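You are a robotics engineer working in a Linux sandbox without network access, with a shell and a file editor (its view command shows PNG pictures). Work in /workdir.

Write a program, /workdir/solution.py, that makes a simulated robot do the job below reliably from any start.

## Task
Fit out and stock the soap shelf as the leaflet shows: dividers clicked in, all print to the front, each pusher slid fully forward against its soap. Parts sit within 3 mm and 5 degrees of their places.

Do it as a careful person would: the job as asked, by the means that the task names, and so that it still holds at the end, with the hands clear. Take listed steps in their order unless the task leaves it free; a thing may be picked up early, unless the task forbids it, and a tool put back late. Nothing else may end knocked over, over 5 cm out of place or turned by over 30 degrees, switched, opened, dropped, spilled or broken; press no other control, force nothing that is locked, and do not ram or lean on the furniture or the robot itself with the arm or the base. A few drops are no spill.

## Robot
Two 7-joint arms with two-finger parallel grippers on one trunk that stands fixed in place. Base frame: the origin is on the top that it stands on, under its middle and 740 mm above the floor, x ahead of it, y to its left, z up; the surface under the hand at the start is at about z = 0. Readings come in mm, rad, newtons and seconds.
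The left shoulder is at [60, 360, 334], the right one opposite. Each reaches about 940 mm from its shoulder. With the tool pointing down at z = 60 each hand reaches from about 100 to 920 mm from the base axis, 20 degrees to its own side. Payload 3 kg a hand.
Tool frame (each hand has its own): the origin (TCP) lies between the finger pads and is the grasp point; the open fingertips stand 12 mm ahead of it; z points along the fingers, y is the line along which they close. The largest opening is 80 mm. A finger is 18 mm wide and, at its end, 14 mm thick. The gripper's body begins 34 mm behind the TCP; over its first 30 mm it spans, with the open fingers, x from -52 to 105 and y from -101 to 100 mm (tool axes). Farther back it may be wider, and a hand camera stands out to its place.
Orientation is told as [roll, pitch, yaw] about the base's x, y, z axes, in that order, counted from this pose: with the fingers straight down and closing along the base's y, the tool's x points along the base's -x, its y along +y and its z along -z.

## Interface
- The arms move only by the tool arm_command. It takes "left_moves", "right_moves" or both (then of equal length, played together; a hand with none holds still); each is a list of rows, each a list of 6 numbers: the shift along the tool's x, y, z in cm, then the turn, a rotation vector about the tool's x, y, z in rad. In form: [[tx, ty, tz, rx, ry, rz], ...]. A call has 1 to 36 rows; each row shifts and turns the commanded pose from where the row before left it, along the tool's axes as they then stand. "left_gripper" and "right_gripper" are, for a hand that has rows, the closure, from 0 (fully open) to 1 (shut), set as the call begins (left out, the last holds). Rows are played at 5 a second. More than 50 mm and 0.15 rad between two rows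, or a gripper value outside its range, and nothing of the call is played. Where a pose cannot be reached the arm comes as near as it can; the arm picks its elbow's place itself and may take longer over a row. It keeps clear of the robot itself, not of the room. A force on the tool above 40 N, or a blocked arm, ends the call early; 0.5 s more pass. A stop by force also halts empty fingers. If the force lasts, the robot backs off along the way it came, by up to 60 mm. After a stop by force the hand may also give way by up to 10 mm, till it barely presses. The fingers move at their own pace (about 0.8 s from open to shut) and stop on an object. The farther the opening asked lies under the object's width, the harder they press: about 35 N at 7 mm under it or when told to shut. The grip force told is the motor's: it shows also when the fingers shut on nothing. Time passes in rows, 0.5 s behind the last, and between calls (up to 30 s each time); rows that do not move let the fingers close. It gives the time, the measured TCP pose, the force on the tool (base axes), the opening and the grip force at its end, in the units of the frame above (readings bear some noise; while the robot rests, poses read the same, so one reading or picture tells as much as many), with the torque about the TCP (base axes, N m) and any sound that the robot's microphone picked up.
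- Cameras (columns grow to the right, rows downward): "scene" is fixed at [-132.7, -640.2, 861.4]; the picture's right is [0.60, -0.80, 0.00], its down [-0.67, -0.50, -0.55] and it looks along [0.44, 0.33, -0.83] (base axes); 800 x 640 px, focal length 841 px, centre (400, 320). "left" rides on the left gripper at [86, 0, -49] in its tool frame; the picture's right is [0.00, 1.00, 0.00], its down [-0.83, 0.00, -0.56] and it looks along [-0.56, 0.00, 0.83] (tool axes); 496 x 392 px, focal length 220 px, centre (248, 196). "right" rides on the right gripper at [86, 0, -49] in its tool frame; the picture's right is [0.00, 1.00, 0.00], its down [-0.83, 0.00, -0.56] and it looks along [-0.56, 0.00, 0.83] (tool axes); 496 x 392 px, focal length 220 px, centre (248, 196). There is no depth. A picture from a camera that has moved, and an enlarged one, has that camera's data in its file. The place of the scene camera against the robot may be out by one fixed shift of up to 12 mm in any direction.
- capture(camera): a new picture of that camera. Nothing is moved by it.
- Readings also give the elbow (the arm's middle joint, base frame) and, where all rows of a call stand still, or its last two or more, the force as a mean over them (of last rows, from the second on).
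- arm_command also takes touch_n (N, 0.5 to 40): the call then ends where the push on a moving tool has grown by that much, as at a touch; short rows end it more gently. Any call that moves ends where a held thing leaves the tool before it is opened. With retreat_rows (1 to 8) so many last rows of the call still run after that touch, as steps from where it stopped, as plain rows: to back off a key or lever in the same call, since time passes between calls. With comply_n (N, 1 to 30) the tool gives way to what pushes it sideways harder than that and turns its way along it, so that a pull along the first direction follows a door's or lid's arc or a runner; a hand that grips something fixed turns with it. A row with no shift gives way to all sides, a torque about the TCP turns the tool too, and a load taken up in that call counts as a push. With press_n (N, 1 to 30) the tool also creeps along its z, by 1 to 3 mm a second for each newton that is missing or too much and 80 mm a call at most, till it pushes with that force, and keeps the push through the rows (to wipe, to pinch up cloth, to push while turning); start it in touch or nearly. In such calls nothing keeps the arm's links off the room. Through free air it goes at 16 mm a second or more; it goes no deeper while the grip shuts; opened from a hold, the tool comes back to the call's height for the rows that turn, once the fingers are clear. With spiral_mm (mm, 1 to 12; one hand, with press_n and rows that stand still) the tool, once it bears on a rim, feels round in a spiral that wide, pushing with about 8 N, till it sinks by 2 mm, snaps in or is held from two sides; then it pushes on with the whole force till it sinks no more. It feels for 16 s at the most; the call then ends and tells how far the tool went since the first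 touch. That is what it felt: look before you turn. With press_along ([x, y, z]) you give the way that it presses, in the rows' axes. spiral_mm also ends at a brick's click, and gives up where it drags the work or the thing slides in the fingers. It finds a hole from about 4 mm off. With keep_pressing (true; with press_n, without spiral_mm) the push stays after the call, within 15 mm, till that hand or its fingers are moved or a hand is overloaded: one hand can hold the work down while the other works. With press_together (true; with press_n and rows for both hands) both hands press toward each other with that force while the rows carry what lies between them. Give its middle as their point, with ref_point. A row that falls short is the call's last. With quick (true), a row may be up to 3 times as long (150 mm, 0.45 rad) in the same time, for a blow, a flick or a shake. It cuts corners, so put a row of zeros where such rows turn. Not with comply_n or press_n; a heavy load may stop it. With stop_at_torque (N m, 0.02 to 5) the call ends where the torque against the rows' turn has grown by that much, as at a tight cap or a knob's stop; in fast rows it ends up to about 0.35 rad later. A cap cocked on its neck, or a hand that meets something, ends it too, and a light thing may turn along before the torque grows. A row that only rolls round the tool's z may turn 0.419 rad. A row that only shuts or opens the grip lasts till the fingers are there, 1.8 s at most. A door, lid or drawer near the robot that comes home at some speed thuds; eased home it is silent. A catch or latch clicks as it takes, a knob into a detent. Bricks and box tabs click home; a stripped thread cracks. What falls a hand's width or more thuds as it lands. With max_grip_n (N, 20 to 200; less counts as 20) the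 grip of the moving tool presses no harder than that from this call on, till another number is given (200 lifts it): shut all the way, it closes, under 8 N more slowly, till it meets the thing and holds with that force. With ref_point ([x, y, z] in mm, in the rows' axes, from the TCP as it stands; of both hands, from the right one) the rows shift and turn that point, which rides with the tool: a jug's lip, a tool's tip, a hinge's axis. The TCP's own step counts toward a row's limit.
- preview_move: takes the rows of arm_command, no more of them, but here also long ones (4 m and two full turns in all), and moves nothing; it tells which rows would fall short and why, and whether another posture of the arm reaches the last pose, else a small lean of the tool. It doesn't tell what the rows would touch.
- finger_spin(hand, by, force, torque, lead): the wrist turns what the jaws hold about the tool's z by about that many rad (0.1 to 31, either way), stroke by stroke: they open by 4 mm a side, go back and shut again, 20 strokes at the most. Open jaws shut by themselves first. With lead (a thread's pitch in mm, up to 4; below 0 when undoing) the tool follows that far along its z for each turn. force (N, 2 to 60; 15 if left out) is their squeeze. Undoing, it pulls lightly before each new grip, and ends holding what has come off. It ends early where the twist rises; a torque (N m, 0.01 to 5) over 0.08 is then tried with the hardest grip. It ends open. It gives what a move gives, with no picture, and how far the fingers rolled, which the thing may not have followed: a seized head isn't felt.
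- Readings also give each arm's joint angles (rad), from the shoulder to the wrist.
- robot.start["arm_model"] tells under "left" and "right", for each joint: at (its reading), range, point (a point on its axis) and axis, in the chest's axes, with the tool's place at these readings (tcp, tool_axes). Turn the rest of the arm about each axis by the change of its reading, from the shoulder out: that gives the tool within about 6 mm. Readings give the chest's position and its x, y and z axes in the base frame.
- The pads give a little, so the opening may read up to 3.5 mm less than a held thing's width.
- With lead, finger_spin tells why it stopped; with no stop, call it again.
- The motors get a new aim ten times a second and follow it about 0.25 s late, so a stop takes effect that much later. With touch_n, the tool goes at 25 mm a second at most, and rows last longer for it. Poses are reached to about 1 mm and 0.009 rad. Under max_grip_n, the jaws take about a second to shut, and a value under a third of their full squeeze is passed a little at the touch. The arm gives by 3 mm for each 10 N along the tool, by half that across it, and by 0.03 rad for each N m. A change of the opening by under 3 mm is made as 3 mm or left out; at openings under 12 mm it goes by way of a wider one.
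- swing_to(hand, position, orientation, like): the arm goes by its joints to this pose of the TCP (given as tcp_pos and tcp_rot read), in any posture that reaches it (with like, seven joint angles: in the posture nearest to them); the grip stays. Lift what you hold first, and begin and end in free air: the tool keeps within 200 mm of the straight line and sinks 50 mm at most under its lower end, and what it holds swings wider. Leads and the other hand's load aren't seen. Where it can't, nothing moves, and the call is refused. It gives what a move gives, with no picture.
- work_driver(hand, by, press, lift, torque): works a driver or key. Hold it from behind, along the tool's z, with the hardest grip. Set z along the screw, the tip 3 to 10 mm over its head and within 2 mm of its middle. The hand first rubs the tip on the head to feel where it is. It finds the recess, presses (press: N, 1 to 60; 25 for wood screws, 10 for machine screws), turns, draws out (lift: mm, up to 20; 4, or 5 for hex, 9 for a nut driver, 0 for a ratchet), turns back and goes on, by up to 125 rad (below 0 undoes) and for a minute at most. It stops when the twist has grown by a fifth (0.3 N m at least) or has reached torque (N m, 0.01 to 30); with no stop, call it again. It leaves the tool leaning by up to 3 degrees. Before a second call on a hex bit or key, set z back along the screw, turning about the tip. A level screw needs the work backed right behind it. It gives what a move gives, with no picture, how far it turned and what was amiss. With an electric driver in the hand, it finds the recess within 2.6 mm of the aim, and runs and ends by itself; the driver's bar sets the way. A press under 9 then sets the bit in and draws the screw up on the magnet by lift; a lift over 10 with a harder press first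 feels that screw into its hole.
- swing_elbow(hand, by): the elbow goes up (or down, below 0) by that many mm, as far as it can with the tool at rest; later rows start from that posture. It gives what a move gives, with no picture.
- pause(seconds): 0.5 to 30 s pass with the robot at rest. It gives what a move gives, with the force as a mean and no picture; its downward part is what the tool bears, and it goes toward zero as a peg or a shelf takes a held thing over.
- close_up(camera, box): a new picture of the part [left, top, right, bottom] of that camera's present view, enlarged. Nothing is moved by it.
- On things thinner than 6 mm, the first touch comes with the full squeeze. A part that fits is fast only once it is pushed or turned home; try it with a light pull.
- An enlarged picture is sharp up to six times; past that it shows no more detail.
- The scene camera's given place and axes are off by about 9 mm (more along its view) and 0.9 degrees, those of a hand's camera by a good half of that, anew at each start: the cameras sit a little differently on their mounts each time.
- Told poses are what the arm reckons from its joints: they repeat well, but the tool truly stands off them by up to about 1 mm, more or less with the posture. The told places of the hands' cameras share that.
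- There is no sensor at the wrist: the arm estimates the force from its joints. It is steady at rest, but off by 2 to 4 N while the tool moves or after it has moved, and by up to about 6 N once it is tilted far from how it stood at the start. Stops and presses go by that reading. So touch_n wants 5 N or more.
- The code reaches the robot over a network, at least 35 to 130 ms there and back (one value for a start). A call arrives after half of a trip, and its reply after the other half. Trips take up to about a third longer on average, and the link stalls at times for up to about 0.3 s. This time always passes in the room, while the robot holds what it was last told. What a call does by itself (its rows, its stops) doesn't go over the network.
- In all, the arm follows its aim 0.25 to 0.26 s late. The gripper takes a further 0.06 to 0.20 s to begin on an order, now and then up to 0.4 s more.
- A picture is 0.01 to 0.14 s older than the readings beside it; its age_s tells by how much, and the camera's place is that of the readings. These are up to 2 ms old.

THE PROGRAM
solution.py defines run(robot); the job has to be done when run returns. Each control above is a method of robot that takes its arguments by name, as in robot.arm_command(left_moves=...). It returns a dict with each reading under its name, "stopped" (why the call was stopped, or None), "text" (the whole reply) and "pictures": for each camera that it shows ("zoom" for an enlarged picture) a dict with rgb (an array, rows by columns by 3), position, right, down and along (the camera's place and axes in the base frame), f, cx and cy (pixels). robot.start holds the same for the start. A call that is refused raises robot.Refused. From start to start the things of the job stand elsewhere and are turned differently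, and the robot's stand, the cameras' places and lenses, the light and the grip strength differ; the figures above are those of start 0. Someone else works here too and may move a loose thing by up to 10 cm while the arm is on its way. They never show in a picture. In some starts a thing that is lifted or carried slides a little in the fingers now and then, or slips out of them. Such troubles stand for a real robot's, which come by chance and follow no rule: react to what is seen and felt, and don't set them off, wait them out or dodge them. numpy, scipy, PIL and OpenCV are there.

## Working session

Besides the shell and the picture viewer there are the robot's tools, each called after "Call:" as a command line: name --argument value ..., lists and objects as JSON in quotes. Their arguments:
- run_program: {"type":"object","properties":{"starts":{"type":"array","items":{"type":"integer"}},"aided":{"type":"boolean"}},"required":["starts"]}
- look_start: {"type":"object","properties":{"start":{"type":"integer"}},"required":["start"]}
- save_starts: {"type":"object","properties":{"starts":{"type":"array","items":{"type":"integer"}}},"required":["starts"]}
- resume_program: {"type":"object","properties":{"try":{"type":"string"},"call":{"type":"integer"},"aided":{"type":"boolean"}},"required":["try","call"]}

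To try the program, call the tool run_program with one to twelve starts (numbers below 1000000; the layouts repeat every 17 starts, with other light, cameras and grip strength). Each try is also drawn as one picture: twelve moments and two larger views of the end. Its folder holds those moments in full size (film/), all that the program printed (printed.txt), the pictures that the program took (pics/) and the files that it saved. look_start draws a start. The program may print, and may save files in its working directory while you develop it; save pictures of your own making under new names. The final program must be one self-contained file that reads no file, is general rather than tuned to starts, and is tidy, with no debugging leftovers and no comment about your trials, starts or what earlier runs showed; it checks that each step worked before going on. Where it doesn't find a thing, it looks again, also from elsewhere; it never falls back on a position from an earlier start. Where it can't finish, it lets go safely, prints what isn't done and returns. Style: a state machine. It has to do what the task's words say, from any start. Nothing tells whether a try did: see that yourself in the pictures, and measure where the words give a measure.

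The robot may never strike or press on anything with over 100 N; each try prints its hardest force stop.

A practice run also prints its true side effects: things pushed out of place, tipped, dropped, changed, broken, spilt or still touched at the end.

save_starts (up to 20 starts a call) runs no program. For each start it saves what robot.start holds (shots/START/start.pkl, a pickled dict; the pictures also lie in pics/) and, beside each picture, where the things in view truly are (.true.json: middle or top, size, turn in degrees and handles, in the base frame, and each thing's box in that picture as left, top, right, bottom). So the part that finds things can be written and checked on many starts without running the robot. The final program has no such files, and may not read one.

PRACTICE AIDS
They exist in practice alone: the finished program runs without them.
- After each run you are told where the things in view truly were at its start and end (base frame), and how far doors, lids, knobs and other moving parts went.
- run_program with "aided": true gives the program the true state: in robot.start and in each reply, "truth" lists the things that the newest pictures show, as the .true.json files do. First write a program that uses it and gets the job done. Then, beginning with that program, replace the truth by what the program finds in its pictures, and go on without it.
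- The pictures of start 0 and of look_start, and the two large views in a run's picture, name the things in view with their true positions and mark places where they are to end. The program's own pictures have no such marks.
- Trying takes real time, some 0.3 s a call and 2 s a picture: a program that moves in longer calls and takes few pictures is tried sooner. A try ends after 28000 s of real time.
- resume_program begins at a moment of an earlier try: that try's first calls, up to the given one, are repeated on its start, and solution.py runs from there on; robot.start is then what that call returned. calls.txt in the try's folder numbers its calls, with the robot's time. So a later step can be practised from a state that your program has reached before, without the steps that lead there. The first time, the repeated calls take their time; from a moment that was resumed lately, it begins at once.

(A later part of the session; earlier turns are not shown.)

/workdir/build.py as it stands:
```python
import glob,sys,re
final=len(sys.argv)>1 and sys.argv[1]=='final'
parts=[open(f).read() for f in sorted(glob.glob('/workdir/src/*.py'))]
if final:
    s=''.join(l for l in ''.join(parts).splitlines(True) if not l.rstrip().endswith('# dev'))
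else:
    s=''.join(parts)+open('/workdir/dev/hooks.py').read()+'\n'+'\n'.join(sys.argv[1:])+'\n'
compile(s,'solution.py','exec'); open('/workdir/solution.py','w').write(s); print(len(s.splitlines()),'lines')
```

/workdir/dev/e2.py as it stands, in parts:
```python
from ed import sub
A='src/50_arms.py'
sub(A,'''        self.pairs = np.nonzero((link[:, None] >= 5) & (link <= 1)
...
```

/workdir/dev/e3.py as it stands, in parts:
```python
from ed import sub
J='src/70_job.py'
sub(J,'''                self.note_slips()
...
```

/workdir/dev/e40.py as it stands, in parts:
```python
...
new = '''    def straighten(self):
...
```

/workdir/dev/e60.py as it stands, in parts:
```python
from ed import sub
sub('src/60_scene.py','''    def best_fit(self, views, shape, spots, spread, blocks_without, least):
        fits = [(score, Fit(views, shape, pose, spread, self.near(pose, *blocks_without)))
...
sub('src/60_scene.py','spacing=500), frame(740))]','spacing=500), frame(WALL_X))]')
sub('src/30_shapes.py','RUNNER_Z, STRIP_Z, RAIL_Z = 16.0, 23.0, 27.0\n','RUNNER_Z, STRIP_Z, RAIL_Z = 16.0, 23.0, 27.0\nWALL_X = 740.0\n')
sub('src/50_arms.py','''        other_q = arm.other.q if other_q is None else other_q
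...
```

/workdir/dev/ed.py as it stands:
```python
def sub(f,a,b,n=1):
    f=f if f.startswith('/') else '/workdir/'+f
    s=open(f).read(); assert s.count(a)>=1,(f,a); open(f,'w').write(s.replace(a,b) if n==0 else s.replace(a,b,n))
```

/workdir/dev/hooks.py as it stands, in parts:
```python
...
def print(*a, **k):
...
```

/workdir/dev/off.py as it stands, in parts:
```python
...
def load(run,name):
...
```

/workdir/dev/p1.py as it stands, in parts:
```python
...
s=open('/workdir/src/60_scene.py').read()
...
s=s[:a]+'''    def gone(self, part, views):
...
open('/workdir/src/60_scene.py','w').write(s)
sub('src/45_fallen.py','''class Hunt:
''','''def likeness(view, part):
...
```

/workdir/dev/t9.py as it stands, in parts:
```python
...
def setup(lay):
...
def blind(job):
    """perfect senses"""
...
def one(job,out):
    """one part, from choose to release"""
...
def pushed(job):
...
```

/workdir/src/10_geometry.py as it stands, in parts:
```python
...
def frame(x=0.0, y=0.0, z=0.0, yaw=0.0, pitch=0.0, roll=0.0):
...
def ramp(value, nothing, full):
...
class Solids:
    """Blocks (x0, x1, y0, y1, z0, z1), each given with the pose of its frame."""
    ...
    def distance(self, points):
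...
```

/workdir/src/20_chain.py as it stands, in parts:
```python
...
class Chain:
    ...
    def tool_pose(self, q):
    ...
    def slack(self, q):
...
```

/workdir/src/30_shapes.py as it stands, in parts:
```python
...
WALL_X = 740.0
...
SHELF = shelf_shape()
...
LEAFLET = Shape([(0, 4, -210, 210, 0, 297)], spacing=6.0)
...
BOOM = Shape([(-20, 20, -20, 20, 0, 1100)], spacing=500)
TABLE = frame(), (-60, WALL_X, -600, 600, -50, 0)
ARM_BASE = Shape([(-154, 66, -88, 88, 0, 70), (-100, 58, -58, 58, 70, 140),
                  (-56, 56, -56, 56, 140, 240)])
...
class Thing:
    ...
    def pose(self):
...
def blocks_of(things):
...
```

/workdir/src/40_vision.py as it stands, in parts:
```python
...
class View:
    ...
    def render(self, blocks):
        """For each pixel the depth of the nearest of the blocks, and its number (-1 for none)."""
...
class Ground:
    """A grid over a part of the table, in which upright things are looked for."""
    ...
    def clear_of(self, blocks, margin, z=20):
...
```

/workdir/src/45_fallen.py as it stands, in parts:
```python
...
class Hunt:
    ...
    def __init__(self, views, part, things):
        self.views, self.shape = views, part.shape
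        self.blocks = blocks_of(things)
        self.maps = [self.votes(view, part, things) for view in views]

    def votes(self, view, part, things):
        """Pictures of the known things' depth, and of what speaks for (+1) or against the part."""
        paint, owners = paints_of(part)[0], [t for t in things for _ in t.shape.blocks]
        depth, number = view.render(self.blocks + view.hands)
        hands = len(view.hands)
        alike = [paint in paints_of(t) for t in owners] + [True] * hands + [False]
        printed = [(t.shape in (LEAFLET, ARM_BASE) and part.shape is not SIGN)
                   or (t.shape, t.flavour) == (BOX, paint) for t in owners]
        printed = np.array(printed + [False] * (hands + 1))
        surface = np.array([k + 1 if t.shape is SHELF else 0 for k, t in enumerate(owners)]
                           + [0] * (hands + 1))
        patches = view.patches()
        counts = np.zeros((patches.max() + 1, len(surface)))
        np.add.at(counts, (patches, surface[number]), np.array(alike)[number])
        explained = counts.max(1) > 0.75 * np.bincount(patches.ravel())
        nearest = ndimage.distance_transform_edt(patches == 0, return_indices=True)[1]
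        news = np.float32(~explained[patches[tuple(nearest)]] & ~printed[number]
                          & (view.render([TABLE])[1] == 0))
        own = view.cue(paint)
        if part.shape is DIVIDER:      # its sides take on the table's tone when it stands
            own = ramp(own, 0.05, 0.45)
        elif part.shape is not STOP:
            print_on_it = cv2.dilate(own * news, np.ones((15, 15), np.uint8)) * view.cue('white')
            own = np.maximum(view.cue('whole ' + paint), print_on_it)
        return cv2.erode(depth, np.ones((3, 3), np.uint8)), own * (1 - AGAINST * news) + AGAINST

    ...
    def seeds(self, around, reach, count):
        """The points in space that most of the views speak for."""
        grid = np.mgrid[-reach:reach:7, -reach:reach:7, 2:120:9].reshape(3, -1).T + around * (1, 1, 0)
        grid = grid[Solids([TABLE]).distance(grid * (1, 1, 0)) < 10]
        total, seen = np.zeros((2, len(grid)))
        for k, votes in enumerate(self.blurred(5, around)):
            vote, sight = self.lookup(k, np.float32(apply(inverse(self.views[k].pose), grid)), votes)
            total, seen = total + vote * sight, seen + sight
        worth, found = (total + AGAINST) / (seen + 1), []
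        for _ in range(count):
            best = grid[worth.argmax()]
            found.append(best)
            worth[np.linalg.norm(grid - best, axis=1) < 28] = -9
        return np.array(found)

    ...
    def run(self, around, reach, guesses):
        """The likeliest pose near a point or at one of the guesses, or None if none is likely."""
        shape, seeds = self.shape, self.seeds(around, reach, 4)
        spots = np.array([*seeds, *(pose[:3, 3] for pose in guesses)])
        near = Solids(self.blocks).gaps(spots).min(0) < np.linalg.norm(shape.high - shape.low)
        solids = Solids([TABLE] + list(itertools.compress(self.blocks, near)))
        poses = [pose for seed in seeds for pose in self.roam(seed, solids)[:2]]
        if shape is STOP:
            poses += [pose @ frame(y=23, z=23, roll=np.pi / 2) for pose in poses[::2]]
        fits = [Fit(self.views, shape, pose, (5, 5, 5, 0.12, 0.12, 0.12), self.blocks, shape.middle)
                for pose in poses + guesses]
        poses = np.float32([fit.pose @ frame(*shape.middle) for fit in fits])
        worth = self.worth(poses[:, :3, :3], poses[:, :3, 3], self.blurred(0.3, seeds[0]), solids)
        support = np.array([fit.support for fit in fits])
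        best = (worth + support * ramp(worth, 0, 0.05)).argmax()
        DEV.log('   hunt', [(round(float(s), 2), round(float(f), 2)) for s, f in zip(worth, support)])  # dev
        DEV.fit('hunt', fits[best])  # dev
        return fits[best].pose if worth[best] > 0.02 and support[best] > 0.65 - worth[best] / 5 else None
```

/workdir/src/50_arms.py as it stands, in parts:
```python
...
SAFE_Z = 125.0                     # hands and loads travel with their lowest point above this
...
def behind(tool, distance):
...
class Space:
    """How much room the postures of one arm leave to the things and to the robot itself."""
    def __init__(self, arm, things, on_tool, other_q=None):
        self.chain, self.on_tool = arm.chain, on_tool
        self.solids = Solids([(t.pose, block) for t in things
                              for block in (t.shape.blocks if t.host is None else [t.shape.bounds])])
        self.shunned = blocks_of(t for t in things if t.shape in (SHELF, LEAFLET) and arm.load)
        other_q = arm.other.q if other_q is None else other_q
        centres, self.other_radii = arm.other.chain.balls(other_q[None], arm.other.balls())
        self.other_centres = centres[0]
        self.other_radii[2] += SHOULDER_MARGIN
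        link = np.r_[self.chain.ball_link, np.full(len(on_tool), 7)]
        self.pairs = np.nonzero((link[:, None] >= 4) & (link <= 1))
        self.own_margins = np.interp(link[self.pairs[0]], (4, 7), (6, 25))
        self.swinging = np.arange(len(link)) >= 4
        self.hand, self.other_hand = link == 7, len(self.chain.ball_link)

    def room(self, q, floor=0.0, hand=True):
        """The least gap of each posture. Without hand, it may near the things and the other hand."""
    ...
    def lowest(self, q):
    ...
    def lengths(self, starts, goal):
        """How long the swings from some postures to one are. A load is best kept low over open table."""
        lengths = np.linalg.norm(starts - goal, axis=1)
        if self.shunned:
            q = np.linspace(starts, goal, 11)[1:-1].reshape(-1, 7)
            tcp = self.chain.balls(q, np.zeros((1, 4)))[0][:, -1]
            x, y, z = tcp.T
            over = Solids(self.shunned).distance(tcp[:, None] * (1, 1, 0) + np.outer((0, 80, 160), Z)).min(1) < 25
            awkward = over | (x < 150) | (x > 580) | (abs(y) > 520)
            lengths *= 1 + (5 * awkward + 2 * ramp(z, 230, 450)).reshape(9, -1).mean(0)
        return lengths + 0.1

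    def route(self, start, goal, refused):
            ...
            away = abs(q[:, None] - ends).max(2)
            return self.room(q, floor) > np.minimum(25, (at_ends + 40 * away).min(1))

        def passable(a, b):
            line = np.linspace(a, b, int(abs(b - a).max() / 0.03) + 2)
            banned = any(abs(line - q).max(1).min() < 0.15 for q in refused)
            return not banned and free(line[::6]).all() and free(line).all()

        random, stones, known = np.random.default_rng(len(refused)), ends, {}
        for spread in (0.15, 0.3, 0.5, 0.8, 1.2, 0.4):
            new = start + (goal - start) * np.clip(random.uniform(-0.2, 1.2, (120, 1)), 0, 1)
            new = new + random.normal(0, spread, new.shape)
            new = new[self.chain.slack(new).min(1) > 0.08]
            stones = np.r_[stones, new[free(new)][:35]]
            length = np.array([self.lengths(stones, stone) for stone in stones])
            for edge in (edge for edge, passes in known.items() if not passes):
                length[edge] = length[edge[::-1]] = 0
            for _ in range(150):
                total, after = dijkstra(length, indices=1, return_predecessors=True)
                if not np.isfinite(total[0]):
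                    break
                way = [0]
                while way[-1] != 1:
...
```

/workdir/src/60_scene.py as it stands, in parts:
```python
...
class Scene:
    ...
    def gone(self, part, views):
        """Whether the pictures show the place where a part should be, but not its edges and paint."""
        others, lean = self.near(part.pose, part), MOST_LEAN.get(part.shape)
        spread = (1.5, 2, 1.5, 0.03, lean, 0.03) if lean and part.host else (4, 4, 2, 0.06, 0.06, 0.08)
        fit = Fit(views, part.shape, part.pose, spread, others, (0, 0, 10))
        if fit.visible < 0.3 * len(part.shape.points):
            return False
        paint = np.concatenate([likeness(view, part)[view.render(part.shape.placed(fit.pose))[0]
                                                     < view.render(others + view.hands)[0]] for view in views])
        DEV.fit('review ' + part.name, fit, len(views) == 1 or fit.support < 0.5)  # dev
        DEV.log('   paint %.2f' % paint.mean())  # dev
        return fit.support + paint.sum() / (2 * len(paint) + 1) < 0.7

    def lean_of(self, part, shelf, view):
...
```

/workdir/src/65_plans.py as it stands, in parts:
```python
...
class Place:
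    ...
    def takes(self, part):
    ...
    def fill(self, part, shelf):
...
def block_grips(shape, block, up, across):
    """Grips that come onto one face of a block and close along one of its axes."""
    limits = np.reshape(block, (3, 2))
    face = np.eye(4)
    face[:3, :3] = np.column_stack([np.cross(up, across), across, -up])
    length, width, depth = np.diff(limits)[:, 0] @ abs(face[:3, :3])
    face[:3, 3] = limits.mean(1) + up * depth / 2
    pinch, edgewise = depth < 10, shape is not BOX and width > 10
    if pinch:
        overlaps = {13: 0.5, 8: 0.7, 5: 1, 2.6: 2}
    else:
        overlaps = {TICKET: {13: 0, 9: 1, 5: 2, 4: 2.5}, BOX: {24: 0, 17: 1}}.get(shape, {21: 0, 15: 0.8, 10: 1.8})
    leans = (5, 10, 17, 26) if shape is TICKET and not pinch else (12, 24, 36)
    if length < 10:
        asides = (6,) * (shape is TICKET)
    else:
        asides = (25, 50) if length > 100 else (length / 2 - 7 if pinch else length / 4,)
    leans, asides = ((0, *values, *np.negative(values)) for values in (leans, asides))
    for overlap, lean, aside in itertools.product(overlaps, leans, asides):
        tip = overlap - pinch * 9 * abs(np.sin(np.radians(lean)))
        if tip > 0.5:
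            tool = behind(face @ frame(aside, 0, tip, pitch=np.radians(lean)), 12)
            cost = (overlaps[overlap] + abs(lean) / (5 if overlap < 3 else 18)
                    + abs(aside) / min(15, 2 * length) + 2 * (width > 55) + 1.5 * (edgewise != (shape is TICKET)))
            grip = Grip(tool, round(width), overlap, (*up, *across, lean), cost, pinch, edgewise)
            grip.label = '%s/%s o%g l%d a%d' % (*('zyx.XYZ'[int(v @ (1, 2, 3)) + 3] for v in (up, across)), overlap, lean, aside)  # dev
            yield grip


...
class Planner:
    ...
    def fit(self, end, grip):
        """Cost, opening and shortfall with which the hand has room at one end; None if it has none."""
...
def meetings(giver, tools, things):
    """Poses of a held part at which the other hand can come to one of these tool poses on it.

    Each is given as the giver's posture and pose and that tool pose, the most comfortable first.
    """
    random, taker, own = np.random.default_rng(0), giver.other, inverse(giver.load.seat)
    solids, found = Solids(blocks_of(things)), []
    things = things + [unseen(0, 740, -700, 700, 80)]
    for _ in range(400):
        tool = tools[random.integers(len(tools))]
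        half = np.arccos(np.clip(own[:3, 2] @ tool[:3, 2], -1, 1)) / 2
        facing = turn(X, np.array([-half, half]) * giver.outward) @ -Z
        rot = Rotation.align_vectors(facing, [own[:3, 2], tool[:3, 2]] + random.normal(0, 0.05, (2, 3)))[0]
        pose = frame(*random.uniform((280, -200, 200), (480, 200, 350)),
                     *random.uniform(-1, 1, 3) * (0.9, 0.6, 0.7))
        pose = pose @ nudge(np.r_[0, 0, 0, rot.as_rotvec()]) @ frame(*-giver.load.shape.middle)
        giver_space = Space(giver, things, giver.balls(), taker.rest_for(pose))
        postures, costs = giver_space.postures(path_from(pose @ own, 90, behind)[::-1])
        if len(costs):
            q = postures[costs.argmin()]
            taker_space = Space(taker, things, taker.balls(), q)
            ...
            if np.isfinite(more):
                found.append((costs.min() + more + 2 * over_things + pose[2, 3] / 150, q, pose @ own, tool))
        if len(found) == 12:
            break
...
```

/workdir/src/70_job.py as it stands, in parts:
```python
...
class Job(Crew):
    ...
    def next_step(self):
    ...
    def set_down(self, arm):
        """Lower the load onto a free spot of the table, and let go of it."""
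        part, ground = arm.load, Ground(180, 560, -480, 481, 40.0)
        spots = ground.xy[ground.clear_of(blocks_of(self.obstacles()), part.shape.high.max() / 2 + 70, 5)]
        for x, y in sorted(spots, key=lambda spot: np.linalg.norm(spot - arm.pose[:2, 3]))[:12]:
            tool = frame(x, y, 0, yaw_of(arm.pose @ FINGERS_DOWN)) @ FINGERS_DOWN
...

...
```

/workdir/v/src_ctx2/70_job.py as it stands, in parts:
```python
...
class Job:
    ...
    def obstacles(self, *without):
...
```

View /workdir/v/a.png

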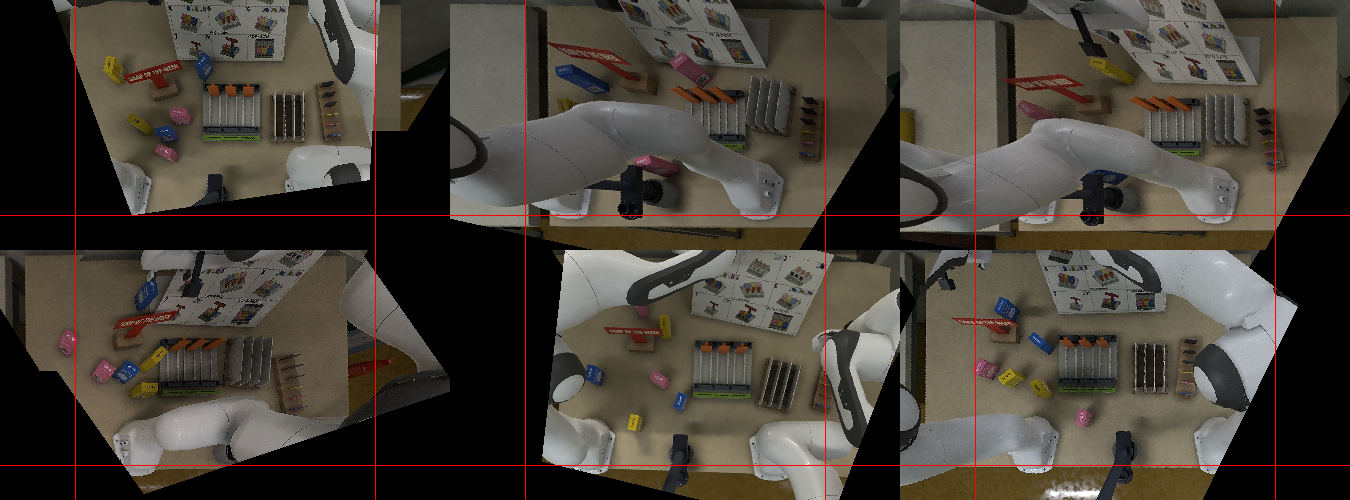

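```bash
cd /workdir/dev; python3 - <<'E'
from ed import sub
sub('src/30_shapes.py',"TABLE = frame(), (-60, WALL_X, -600, 600, -50, 0)\n","")
sub('src/45_fallen.py','''        self.blocks = blocks_of(things)
        self.maps''','''        self.blocks, self.table = blocks_of(things), table_under(things)
        self.maps''')
sub('src/45_fallen.py','view.render([TABLE])','view.render([self.table])')
sub('src/45_fallen.py','Solids([TABLE]).distance','Solids([self.table]).distance')
sub('src/45_fallen.py','Solids([TABLE] + list','Solids([self.table] + list')
sub('src/50_arms.py','''        self.shunned = blocks_of(t for t in things if t.shape in (SHELF, LEAFLET) and arm.load)
''','''        self.shunned = blocks_of(t for t in things if t.shape in (SHELF, LEAFLET) and arm.load)
        self.table = Solids([table_under(things, 120)]) if arm.load else None
''')
sub('src/50_arms.py','''            x, y, z = tcp.T
            over = Solids(self.shunned).distance(tcp[:, None] * (1, 1, 0) + np.outer((0, 80, 160), Z)).min(1) < 25
            awkward = over | (x < 150) | (x > 580) | (abs(y) > 520)
            lengths *= 1 + (5 * awkward + 2 * ramp(z, 230, 450)).reshape(9, -1).mean(0)
''','''            below = tcp * (1, 1, 0)
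            over = Solids(self.shunned).distance(below[:, None] + np.outer((0, 80, 160), Z)).min(1) < 25
            awkward = over | (tcp[:, 0] < 150) | (self.table.distance(below) > 1)
            lengths *= 1 + (5 * awkward + 2 * ramp(tcp[:, 2], 230, 450)).reshape(9, -1).mean(0)
''')
sub('src/70_job.py','''        part, ground = arm.load, Ground(180, 560, -480, 481, 40.0)
        spots = ground.xy[ground.clear_of(blocks_of(self.obstacles()), part.shape.high.max() / 2 + 70, 5)]
''','''        part, ground, things = arm.load, Ground(180, 560, -480, 481, 40.0), self.obstacles()
        spots = ground.xy[ground.clear_of(blocks_of(things), part.shape.high.max() / 2 + 70, 5)
                          & ~ground.clear_of([table_under(things, 150)], 0, -1)]
''')
sub('src/60_scene.py','''        return fit.support + paint.sum() / (2 * len(paint) + 1) < 0.7
''','''        return fit.support + paint.sum() / (2 * len(paint) + 1) < (0.6 if part.host is self.shelf else 0.7)
''')
E
cd ..; sed -n 160,236p src/30_shapes.py; grep -n "def clear_of" -A12 src/40_vision.py; grep -n "WALL_X =" src/*.py
```

```text
                       (2, 0, -62, 64), (0, 58, -114, 46), (0, -58, -114, 46)])   # keeps off its own body


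@functools.lru_cache(maxsize=200)
def hand_shape(width, camera=True):
    blocks = [(-21, 21, -101, 101, -58, -34), (-32, 32, -101, 101, -100, -58),
              (-52, -28, -17, 17, -86, -44)]
    if camera:
        blocks += [(75, 111, -24, 24, -88, -47.5), (30, 76, -14, 14, -88, -62)]
    for side in (1, -1):
        blocks.append((-9, 9, *sorted(side * (width / 2 + np.array([0, 14]))), -12, 12))
        blocks.append((-12, 12, *sorted(side * (width / 2 + np.array([3, 26]))), -34, -12))
    return Shape(blocks, spacing=50.0)


def hand_balls(width):
    balls = [(0, y, -66, 32) for y in (-72, -36, 0, 36, 72)]
    balls += [(91, 0, -67, 31), (52, 0, -75, 22), (-36, 0, -66, 24)]
    for side in (1, -1):
        balls += [(0, side * (width / 2 + 7), 1, 13), (0, side * (width / 2 + 14), -22, 16),
                  (0, side * 60, -130, 30)]
    return np.array(balls, float)


class Thing:
    """Something with a shape. It sits on the table, or in a host: a holder, the shelf or a hand."""

    def __init__(self, name, shape, seat, host=None, flavour=None):
        self.name, self.shape, self.flavour = name, shape, flavour
        self.seat, self.host = seat, host
        self.flips = shape.flips()     # the turns by which its pose may still be mistaken
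        self.last_seen = []            # where it was before it went missing

    @property
    def pose(self):
        return self.seat if self.host is None else self.host.pose @ self.seat

    def held(self):
        return self.host is not None and not isinstance(self.host, Thing)

    def stands(self):
        """Whether its place is known and it is not in a hand."""
        return self.seat is not None and not self.held() and (self.host is None or self.host.stands())

    def put(self, pose, host):
        self.seat, self.host = pose if host is None else inverse(host.pose) @ pose, host

    def middle(self):
        return apply(self.pose, self.shape.middle)

    def corners(self, margin):
        """The corners of a box that is so much larger than the thing."""
        corners = self.shape.corners
        return apply(self.pose, corners + margin * np.sign(corners - self.shape.middle))


def unseen(x0, x1, y0, y1, height):
    """A part of the table that the arms keep out of, up to some height."""
    return Thing('unseen', Shape([(x0, x1, y0, y1, 0, height)], spacing=500), frame())


def blocks_of(things):
    return sum((thing.shape.placed(thing.pose) for thing in things), [])


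def gap(shape, poses, posed_shapes):
    """The least gap between a shape, at any of these poses, and other shapes."""
    solids = Solids(sum((other.placed(pose) for other, pose in posed_shapes), []))
    edges = np.concatenate([apply(pose, other.hull) for other, pose in posed_shapes])
    own, least = Solids(shape.placed(np.eye(4))), np.inf
    for pose in poses:
        local = apply(inverse(pose), edges)
        local = local[((local > shape.low - 15) & (local < shape.high + 15)).all(1)]
        least = min(least, solids.distance(apply(pose, shape.hull)).min(),
                    own.distance(local).min(initial=np.inf))
    return least
212:    def clear_of(self, blocks, margin, z=20):
213-        points = np.dstack([self.xy, np.full(self.xy.shape[:2], z)])
214-        return Solids(blocks).distance(points) > margin
215-
216-
217-class Trace:
218-    """The edge points of a shape that one view can see, and the picture's edges across them."""
219-
220-    def __init__(self, view, shape, pose, blocks, pivot):
221-        self.view, self.seat = view, inverse(view.pose) @ pose
222-        pixels, seen = view.sees(apply(pose, shape.points), shape.placed(pose) + blocks)
223-        self.points, self.pixels = shape.points[seen], pixels[seen]
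224-        self.kind = abs(shape.ways[seen]).argmax(1)
src/30_shapes.py:12:WALL_X = 740.0
```

```bash
cd /workdir/dev; python3 - <<'E'
from ed import sub
sub('src/30_shapes.py','''def gap(shape, poses, posed_shapes):''','''def table_under(things, inset=0):
    """The table as a block, less a margin. The shelf stands halfway along it."""
    middle = next(thing.pose[1, 3] for thing in things if thing.shape is SHELF)
    return frame(y=middle), (inset - 60, WALL_X - inset, inset - 640, 640 - inset, -50, 0)


def gap(shape, poses, posed_shapes):''')
sub('src/65_plans.py','''            tool = behind(face @ frame(aside, 0, tip, pitch=np.radians(lean)), 12)
''','''            along, askew = (0, aside) if length < 10 else (aside, 0)
            tool = face @ frame(along, 0, tip, pitch=np.radians(lean)) @ frame(askew, 0, -12)
''')
sub('src/65_plans.py','pose[2, 3] / 150','pose[2, 3] / 80')
E
export OMP_NUM_THREADS=1 OPENBLAS_NUM_THREADS=1; cd ..; python3 build.py; cd dev
cat > t92.py <<'E'
from t9 import *
lay=int(sys.argv[1])
job=setup(lay); blind(job); sc=job.scene
for step in job.steps[:4]:
    for pl in step:
        pl.fill(next(p for p in sc.parts if pl.takes(p) and p.host is not sc.shelf),sc.shelf)
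job.wanted=job.steps[4]; pushed(job)
if len(sys.argv)>2:
    r=np.random.default_rng(int(sys.argv[2])); sc.shelf.seat=sc.shelf.seat@frame(*r.uniform(-3,3,2),0,r.uniform(-.01,.01))
out=[]; t0=time.time()
for k in range(3):
    job.next_step(); one(job,out)
print(lay,'%.0fs hops %d'%(time.time()-t0,job.arms[0].robot.hops),'\n    '.join(['']+out),flush=True)
E
(timeout 550 python3 t92.py 4 > /tmp/a4.txt 2>&1 &  timeout 550 python3 t92.py 6 > /tmp/a6.txt 2>&1; wait); cat /tmp/a4.txt /tmp/a6.txt
```

```text
2835 lines
4 116s hops 160 
    rose ticket: ['r Z/Y o13 l-10 a0 3.4', 'r Z/Y o13 l-10 a0 3.0'] 22s
    ocean ticket: ['r Z/y o9 l-26 a0 3.3', 'l x/Z o13 l0 a0 0.0', 'r X/y o13 l0 a9 0.0', 'l Z/y o4 l0 a6 13.8 s5 low31', 'l Z/y o4 l0 a6 12.5 s5 low61'] 30s
    lemon ticket: ['r Z/y o5 l0 a0 3.6', 'NOWAY carry', 'l z/Y o13 l0 a0 0.0', 'r Z/Y o5 l-5 a0 10.2 s6 low31', 'NOWAY carry', 'l z/Y o13 l0 a0 0.0', 'r Z/y o5 l5 a0 10.2 s6 low31', 'NOWAY carry', 'l z/X o13 l0 a0 0.0', 'r Y/X o9 l0 a8 0.0', 'l Z/y o5 l0 a0 2.0 s6', 'l Z/y o5 l0 a0 2.0 s6'] 65s
6 72s hops 72 
    rose ticket: ['r Z/Y o13 l-10 a0 4.2 low62', 'r Z/Y o13 l-10 a0 3.0'] 23s
    ocean ticket: ['r Z/x o9 l-26 a0 0.5', 'l Y/Z o13 l0 a0 0.0', 'r y/x o13 l0 a8 0.0', 'l Z/y o4 l0 a6 13.8 s5 low31', 'l Z/y o4 l0 a6 12.6 s5 low61'] 32s
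    lemon ticket: ['r Z/Y o5 l-5 a0 3.2', 'r Z/Y o5 l-5 a0 10.2 s6 low31'] 17s
```

```bash
cd /workdir/dev; export OMP_NUM_THREADS=1 OPENBLAS_NUM_THREADS=1
cat > t93.py <<'E'
from t9 import *
lay=int(sys.argv[1])
job=setup(lay); blind(job); sc=job.scene
for step in job.steps[:4]+job.steps[5:6]:
    for pl in step:
        pl.fill(next(p for p in sc.parts if pl.takes(p) and p.host is not sc.shelf),sc.shelf)
job.wanted=job.steps[4]; pushed(job)
old=Space.route
def route(s,start,goal,refused):
    t=time.time(); w=old(s,start,goal,refused)
    if w is None:
        ends=np.array([start,goal]); print('noroute',ends.round(2),s.room(ends,0),s.lowest(ends),s.chain.slack(ends).min(1),'%.1fs'%(time.time()-t))
        pickle.dump((s,start,goal),open('/tmp/route.pkl','wb'))
    return w
Space.route=route
out=[]; job.next_step()
st=job.choose
for k in range(6):
    st=st(); print(st.__name__)
    if st==job.insert: break
E
timeout 500 python3 t93.py 4
```

```text
approach
grasp
hold
carry
noroute [[-1.87 -1.45  1.37  3.    1.35  1.48  1.48]
 [ 0.13  0.14  0.94  2.82  2.71 -0.27  1.48]] [41.86 13.03] [124.  42.] [0.04 0.15] 2.7s
noroute [[-1.87 -1.45  1.37  3.    1.35  1.48  1.48]
 [-1.46 -0.13  2.22  2.82 -2.72 -0.27  0.36]] [41.86 13.03] [124.  42.] [0.04 0.14] 2.2s
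noroute [[-1.87 -1.45  1.37  3.    1.35  1.48  1.48]
 [ 1.68  0.13 -0.92  2.82 -2.72 -0.27  0.36]] [41.86 13.03] [124.  42.] [0.04 0.14] 3.5s
hold
hand_over
```

```bash
cd /workdir/dev; export OMP_NUM_THREADS=1 OPENBLAS_NUM_THREADS=1
cat > t94.py <<'E'
from t9 import *
s,start,goal=pickle.load(open('/tmp/route.pkl','rb'))
ends=np.array([start,goal]); floor=min(SAFE_Z-25,s.lowest(ends).min()-20); at_ends=s.room(ends,floor)-2
print(floor,at_ends)
def free(q):
    away=abs(q[:,None]-ends).max(2)
    return s.room(q,floor)-np.minimum(25,(at_ends+40*away).min(1))
r=np.random.default_rng(0); q=goal
for k in range(12):
    c=q+r.normal(0,0.08,(60,7)); c=c[s.chain.slack(c).min(1)>0.08]
    f=free(c); sc=np.minimum(s.room(c,floor),120)+0.0*s.lowest(c)
    print(k,(f>0).mean().round(2),end=' ')
    q=c[np.where(f>0,sc,-99).argmax()]; print(q.round(2),s.room(q[None],floor).round(),s.chain.tool_pose(q)[:3,3].round())
t=time.time(); w=s.route(start,q,[]); print(w if w is None else w.round(2),time.time()-t)
E
timeout 500 python3 t94.py
```

```text
22.002736712867602 [39.86 11.03]
0 0.11 [ 1.75  0.08 -1.02  2.77 -2.72 -0.45  0.34] [27.] [ 173. -184.  116.]
1 0.26 [ 1.9   0.   -1.03  2.71 -2.75 -0.45  0.24] [49.] [ 163. -137.  135.]
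2 0.5 [ 1.98 -0.07 -0.96  2.71 -2.74 -0.33  0.2 ] [58.] [143. -91. 141.]
3 0.8 [ 1.88 -0.16 -0.81  2.62 -2.76 -0.34  0.29] [77.] [147. -40. 187.]
4 0.95 [ 1.79 -0.23 -0.82  2.47 -2.64 -0.26  0.38] [137.] [226.  33. 263.]
5 1.0 [ 1.87 -0.26 -0.93  2.46 -2.51 -0.13  0.35] [140.] [261.  59. 282.]
6 1.0 [ 1.76 -0.3  -0.83  2.55 -2.55 -0.04  0.27] [128.] [259.  37. 266.]
7 1.0 [ 1.85 -0.38 -0.85  2.52 -2.62 -0.14  0.28] [132.] [222.  48. 298.]
8 1.0 [ 1.89 -0.47 -0.87  2.42 -2.7   0.    0.34] [144.] [273.  84. 374.]
9 1.0 [ 1.87 -0.4  -0.9   2.49 -2.53  0.08  0.3 ] [135.] [278.  76. 326.]
10 1.0 [ 1.96 -0.36 -0.94  2.38 -2.63  0.1   0.21] [143.] [297. 107. 356.]
11 1.0 [ 1.91 -0.53 -0.94  2.38 -2.58  0.12  0.21] [148.] [323.  90. 416.]
[[-1.87 -1.45  1.37  3.    1.35  1.48  1.48]
 [ 0.7  -0.28 -0.34  2.68 -1.01  0.83  0.9 ]
 [ 1.94 -0.49 -0.67  2.74 -2.38  0.61  0.69]
 [ 1.91 -0.53 -0.94  2.38 -2.58  0.12  0.21]] 0.4054684638977051
```

```bash
cd /workdir/dev; export OMP_NUM_THREADS=1 OPENBLAS_NUM_THREADS=1; python3 - <<'E'
from ed import sub
sub('src/50_arms.py','''        random, stones, known = np.random.default_rng(len(refused)), ends, {}
''','''        def way_out(q):
            for _ in range(6):
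                near = q + random.normal(0, 0.06, (80, 7))
                q = near[(self.room(near, floor) - 999 * (self.chain.slack(near).min(1) < 0.08)).argmax()]
                yield q

        random, stones, known = np.random.default_rng(len(refused)), ends, {}
''')
sub('src/50_arms.py','''            stones = np.r_[stones, new[free(new)][:35]]
''','''            stones = np.vstack([stones, new[free(new)][:35],
                                *(q for end in ends[at_ends < 25] for q in way_out(end))])
''')
E
cd ..; python3 build.py; cd dev
(for s in "" 1; do timeout 550 python3 t92.py 4 $s; done > /tmp/a4.txt 2>&1 &  for s in "" 1; do timeout 550 python3 t92.py 6 $s; done > /tmp/a6.txt 2>&1; wait); cat /tmp/a4.txt /tmp/a6.txt | cut -c1-420
```

```text
2842 lines
4 71s hops 87 
    rose ticket: ['r Z/Y o13 l-10 a0 3.4', 'r Z/Y o13 l-10 a0 3.0'] 22s
    ocean ticket: ['r Z/y o9 l-26 a0 3.3', 'l x/Z o13 l0 a0 0.0', 'r X/y o13 l0 a9 0.0', 'l Z/y o4 l0 a6 13.8 s5 low31', 'l Z/y o4 l0 a6 12.5 s5 low61'] 32s
    lemon ticket: ['r Z/y o5 l0 a0 3.6', 'r Z/y o5 l0 a0 11.5 s6 low31'] 17s
4 69s hops 87 
    rose ticket: ['r Z/Y o13 l-10 a0 3.4', 'r Z/Y o13 l-10 a0 3.0'] 22s
    ocean ticket: ['r Z/y o9 l-26 a0 3.3', 'l x/Z o13 l0 a0 0.0', 'r X/y o13 l0 a9 0.0', 'l Z/y o4 l0 a6 13.6 s5 low31', 'l Z/y o4 l0 a6 12.4 s5 low61'] 32s
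    lemon ticket: ['r Z/Y o5 l-10 a0 3.0', 'r Z/Y o5 l-10 a0 10.0 s6 low61'] 15s
6 75s hops 74 
    rose ticket: ['r Z/Y o13 l-10 a0 4.2 low62', 'r Z/Y o13 l-10 a0 3.0'] 24s
    ocean ticket: ['r Z/x o9 l-26 a0 0.5', 'l Y/Z o13 l0 a0 0.0', 'r y/x o13 l0 a8 0.0', 'l Z/y o4 l0 a6 13.8 s5 low31', 'l Z/y o4 l0 a6 12.6 s5 low61'] 35s
    lemon ticket: ['r Z/Y o5 l-5 a0 3.2', 'r Z/Y o5 l-5 a0 10.2 s6 low31'] 17s
6 75s hops 72 
    rose ticket: ['r Z/Y o13 l-10 a0 4.2 low62', 'r Z/Y o13 l-10 a0 3.0'] 24s
    ocean ticket: ['r Z/x o9 l-26 a0 0.5', 'l Y/Z o13 l0 a0 0.0', 'r y/x o13 l0 a8 0.0', 'l Z/y o4 l0 a6 13.7 s5 low31', 'l Z/y o4 l0 a6 12.4 s5 low61'] 35s
    lemon ticket: ['r Z/y o5 l5 a0 3.2', 'r Z/y o5 l5 a0 10.3 s6 low31'] 16s
```

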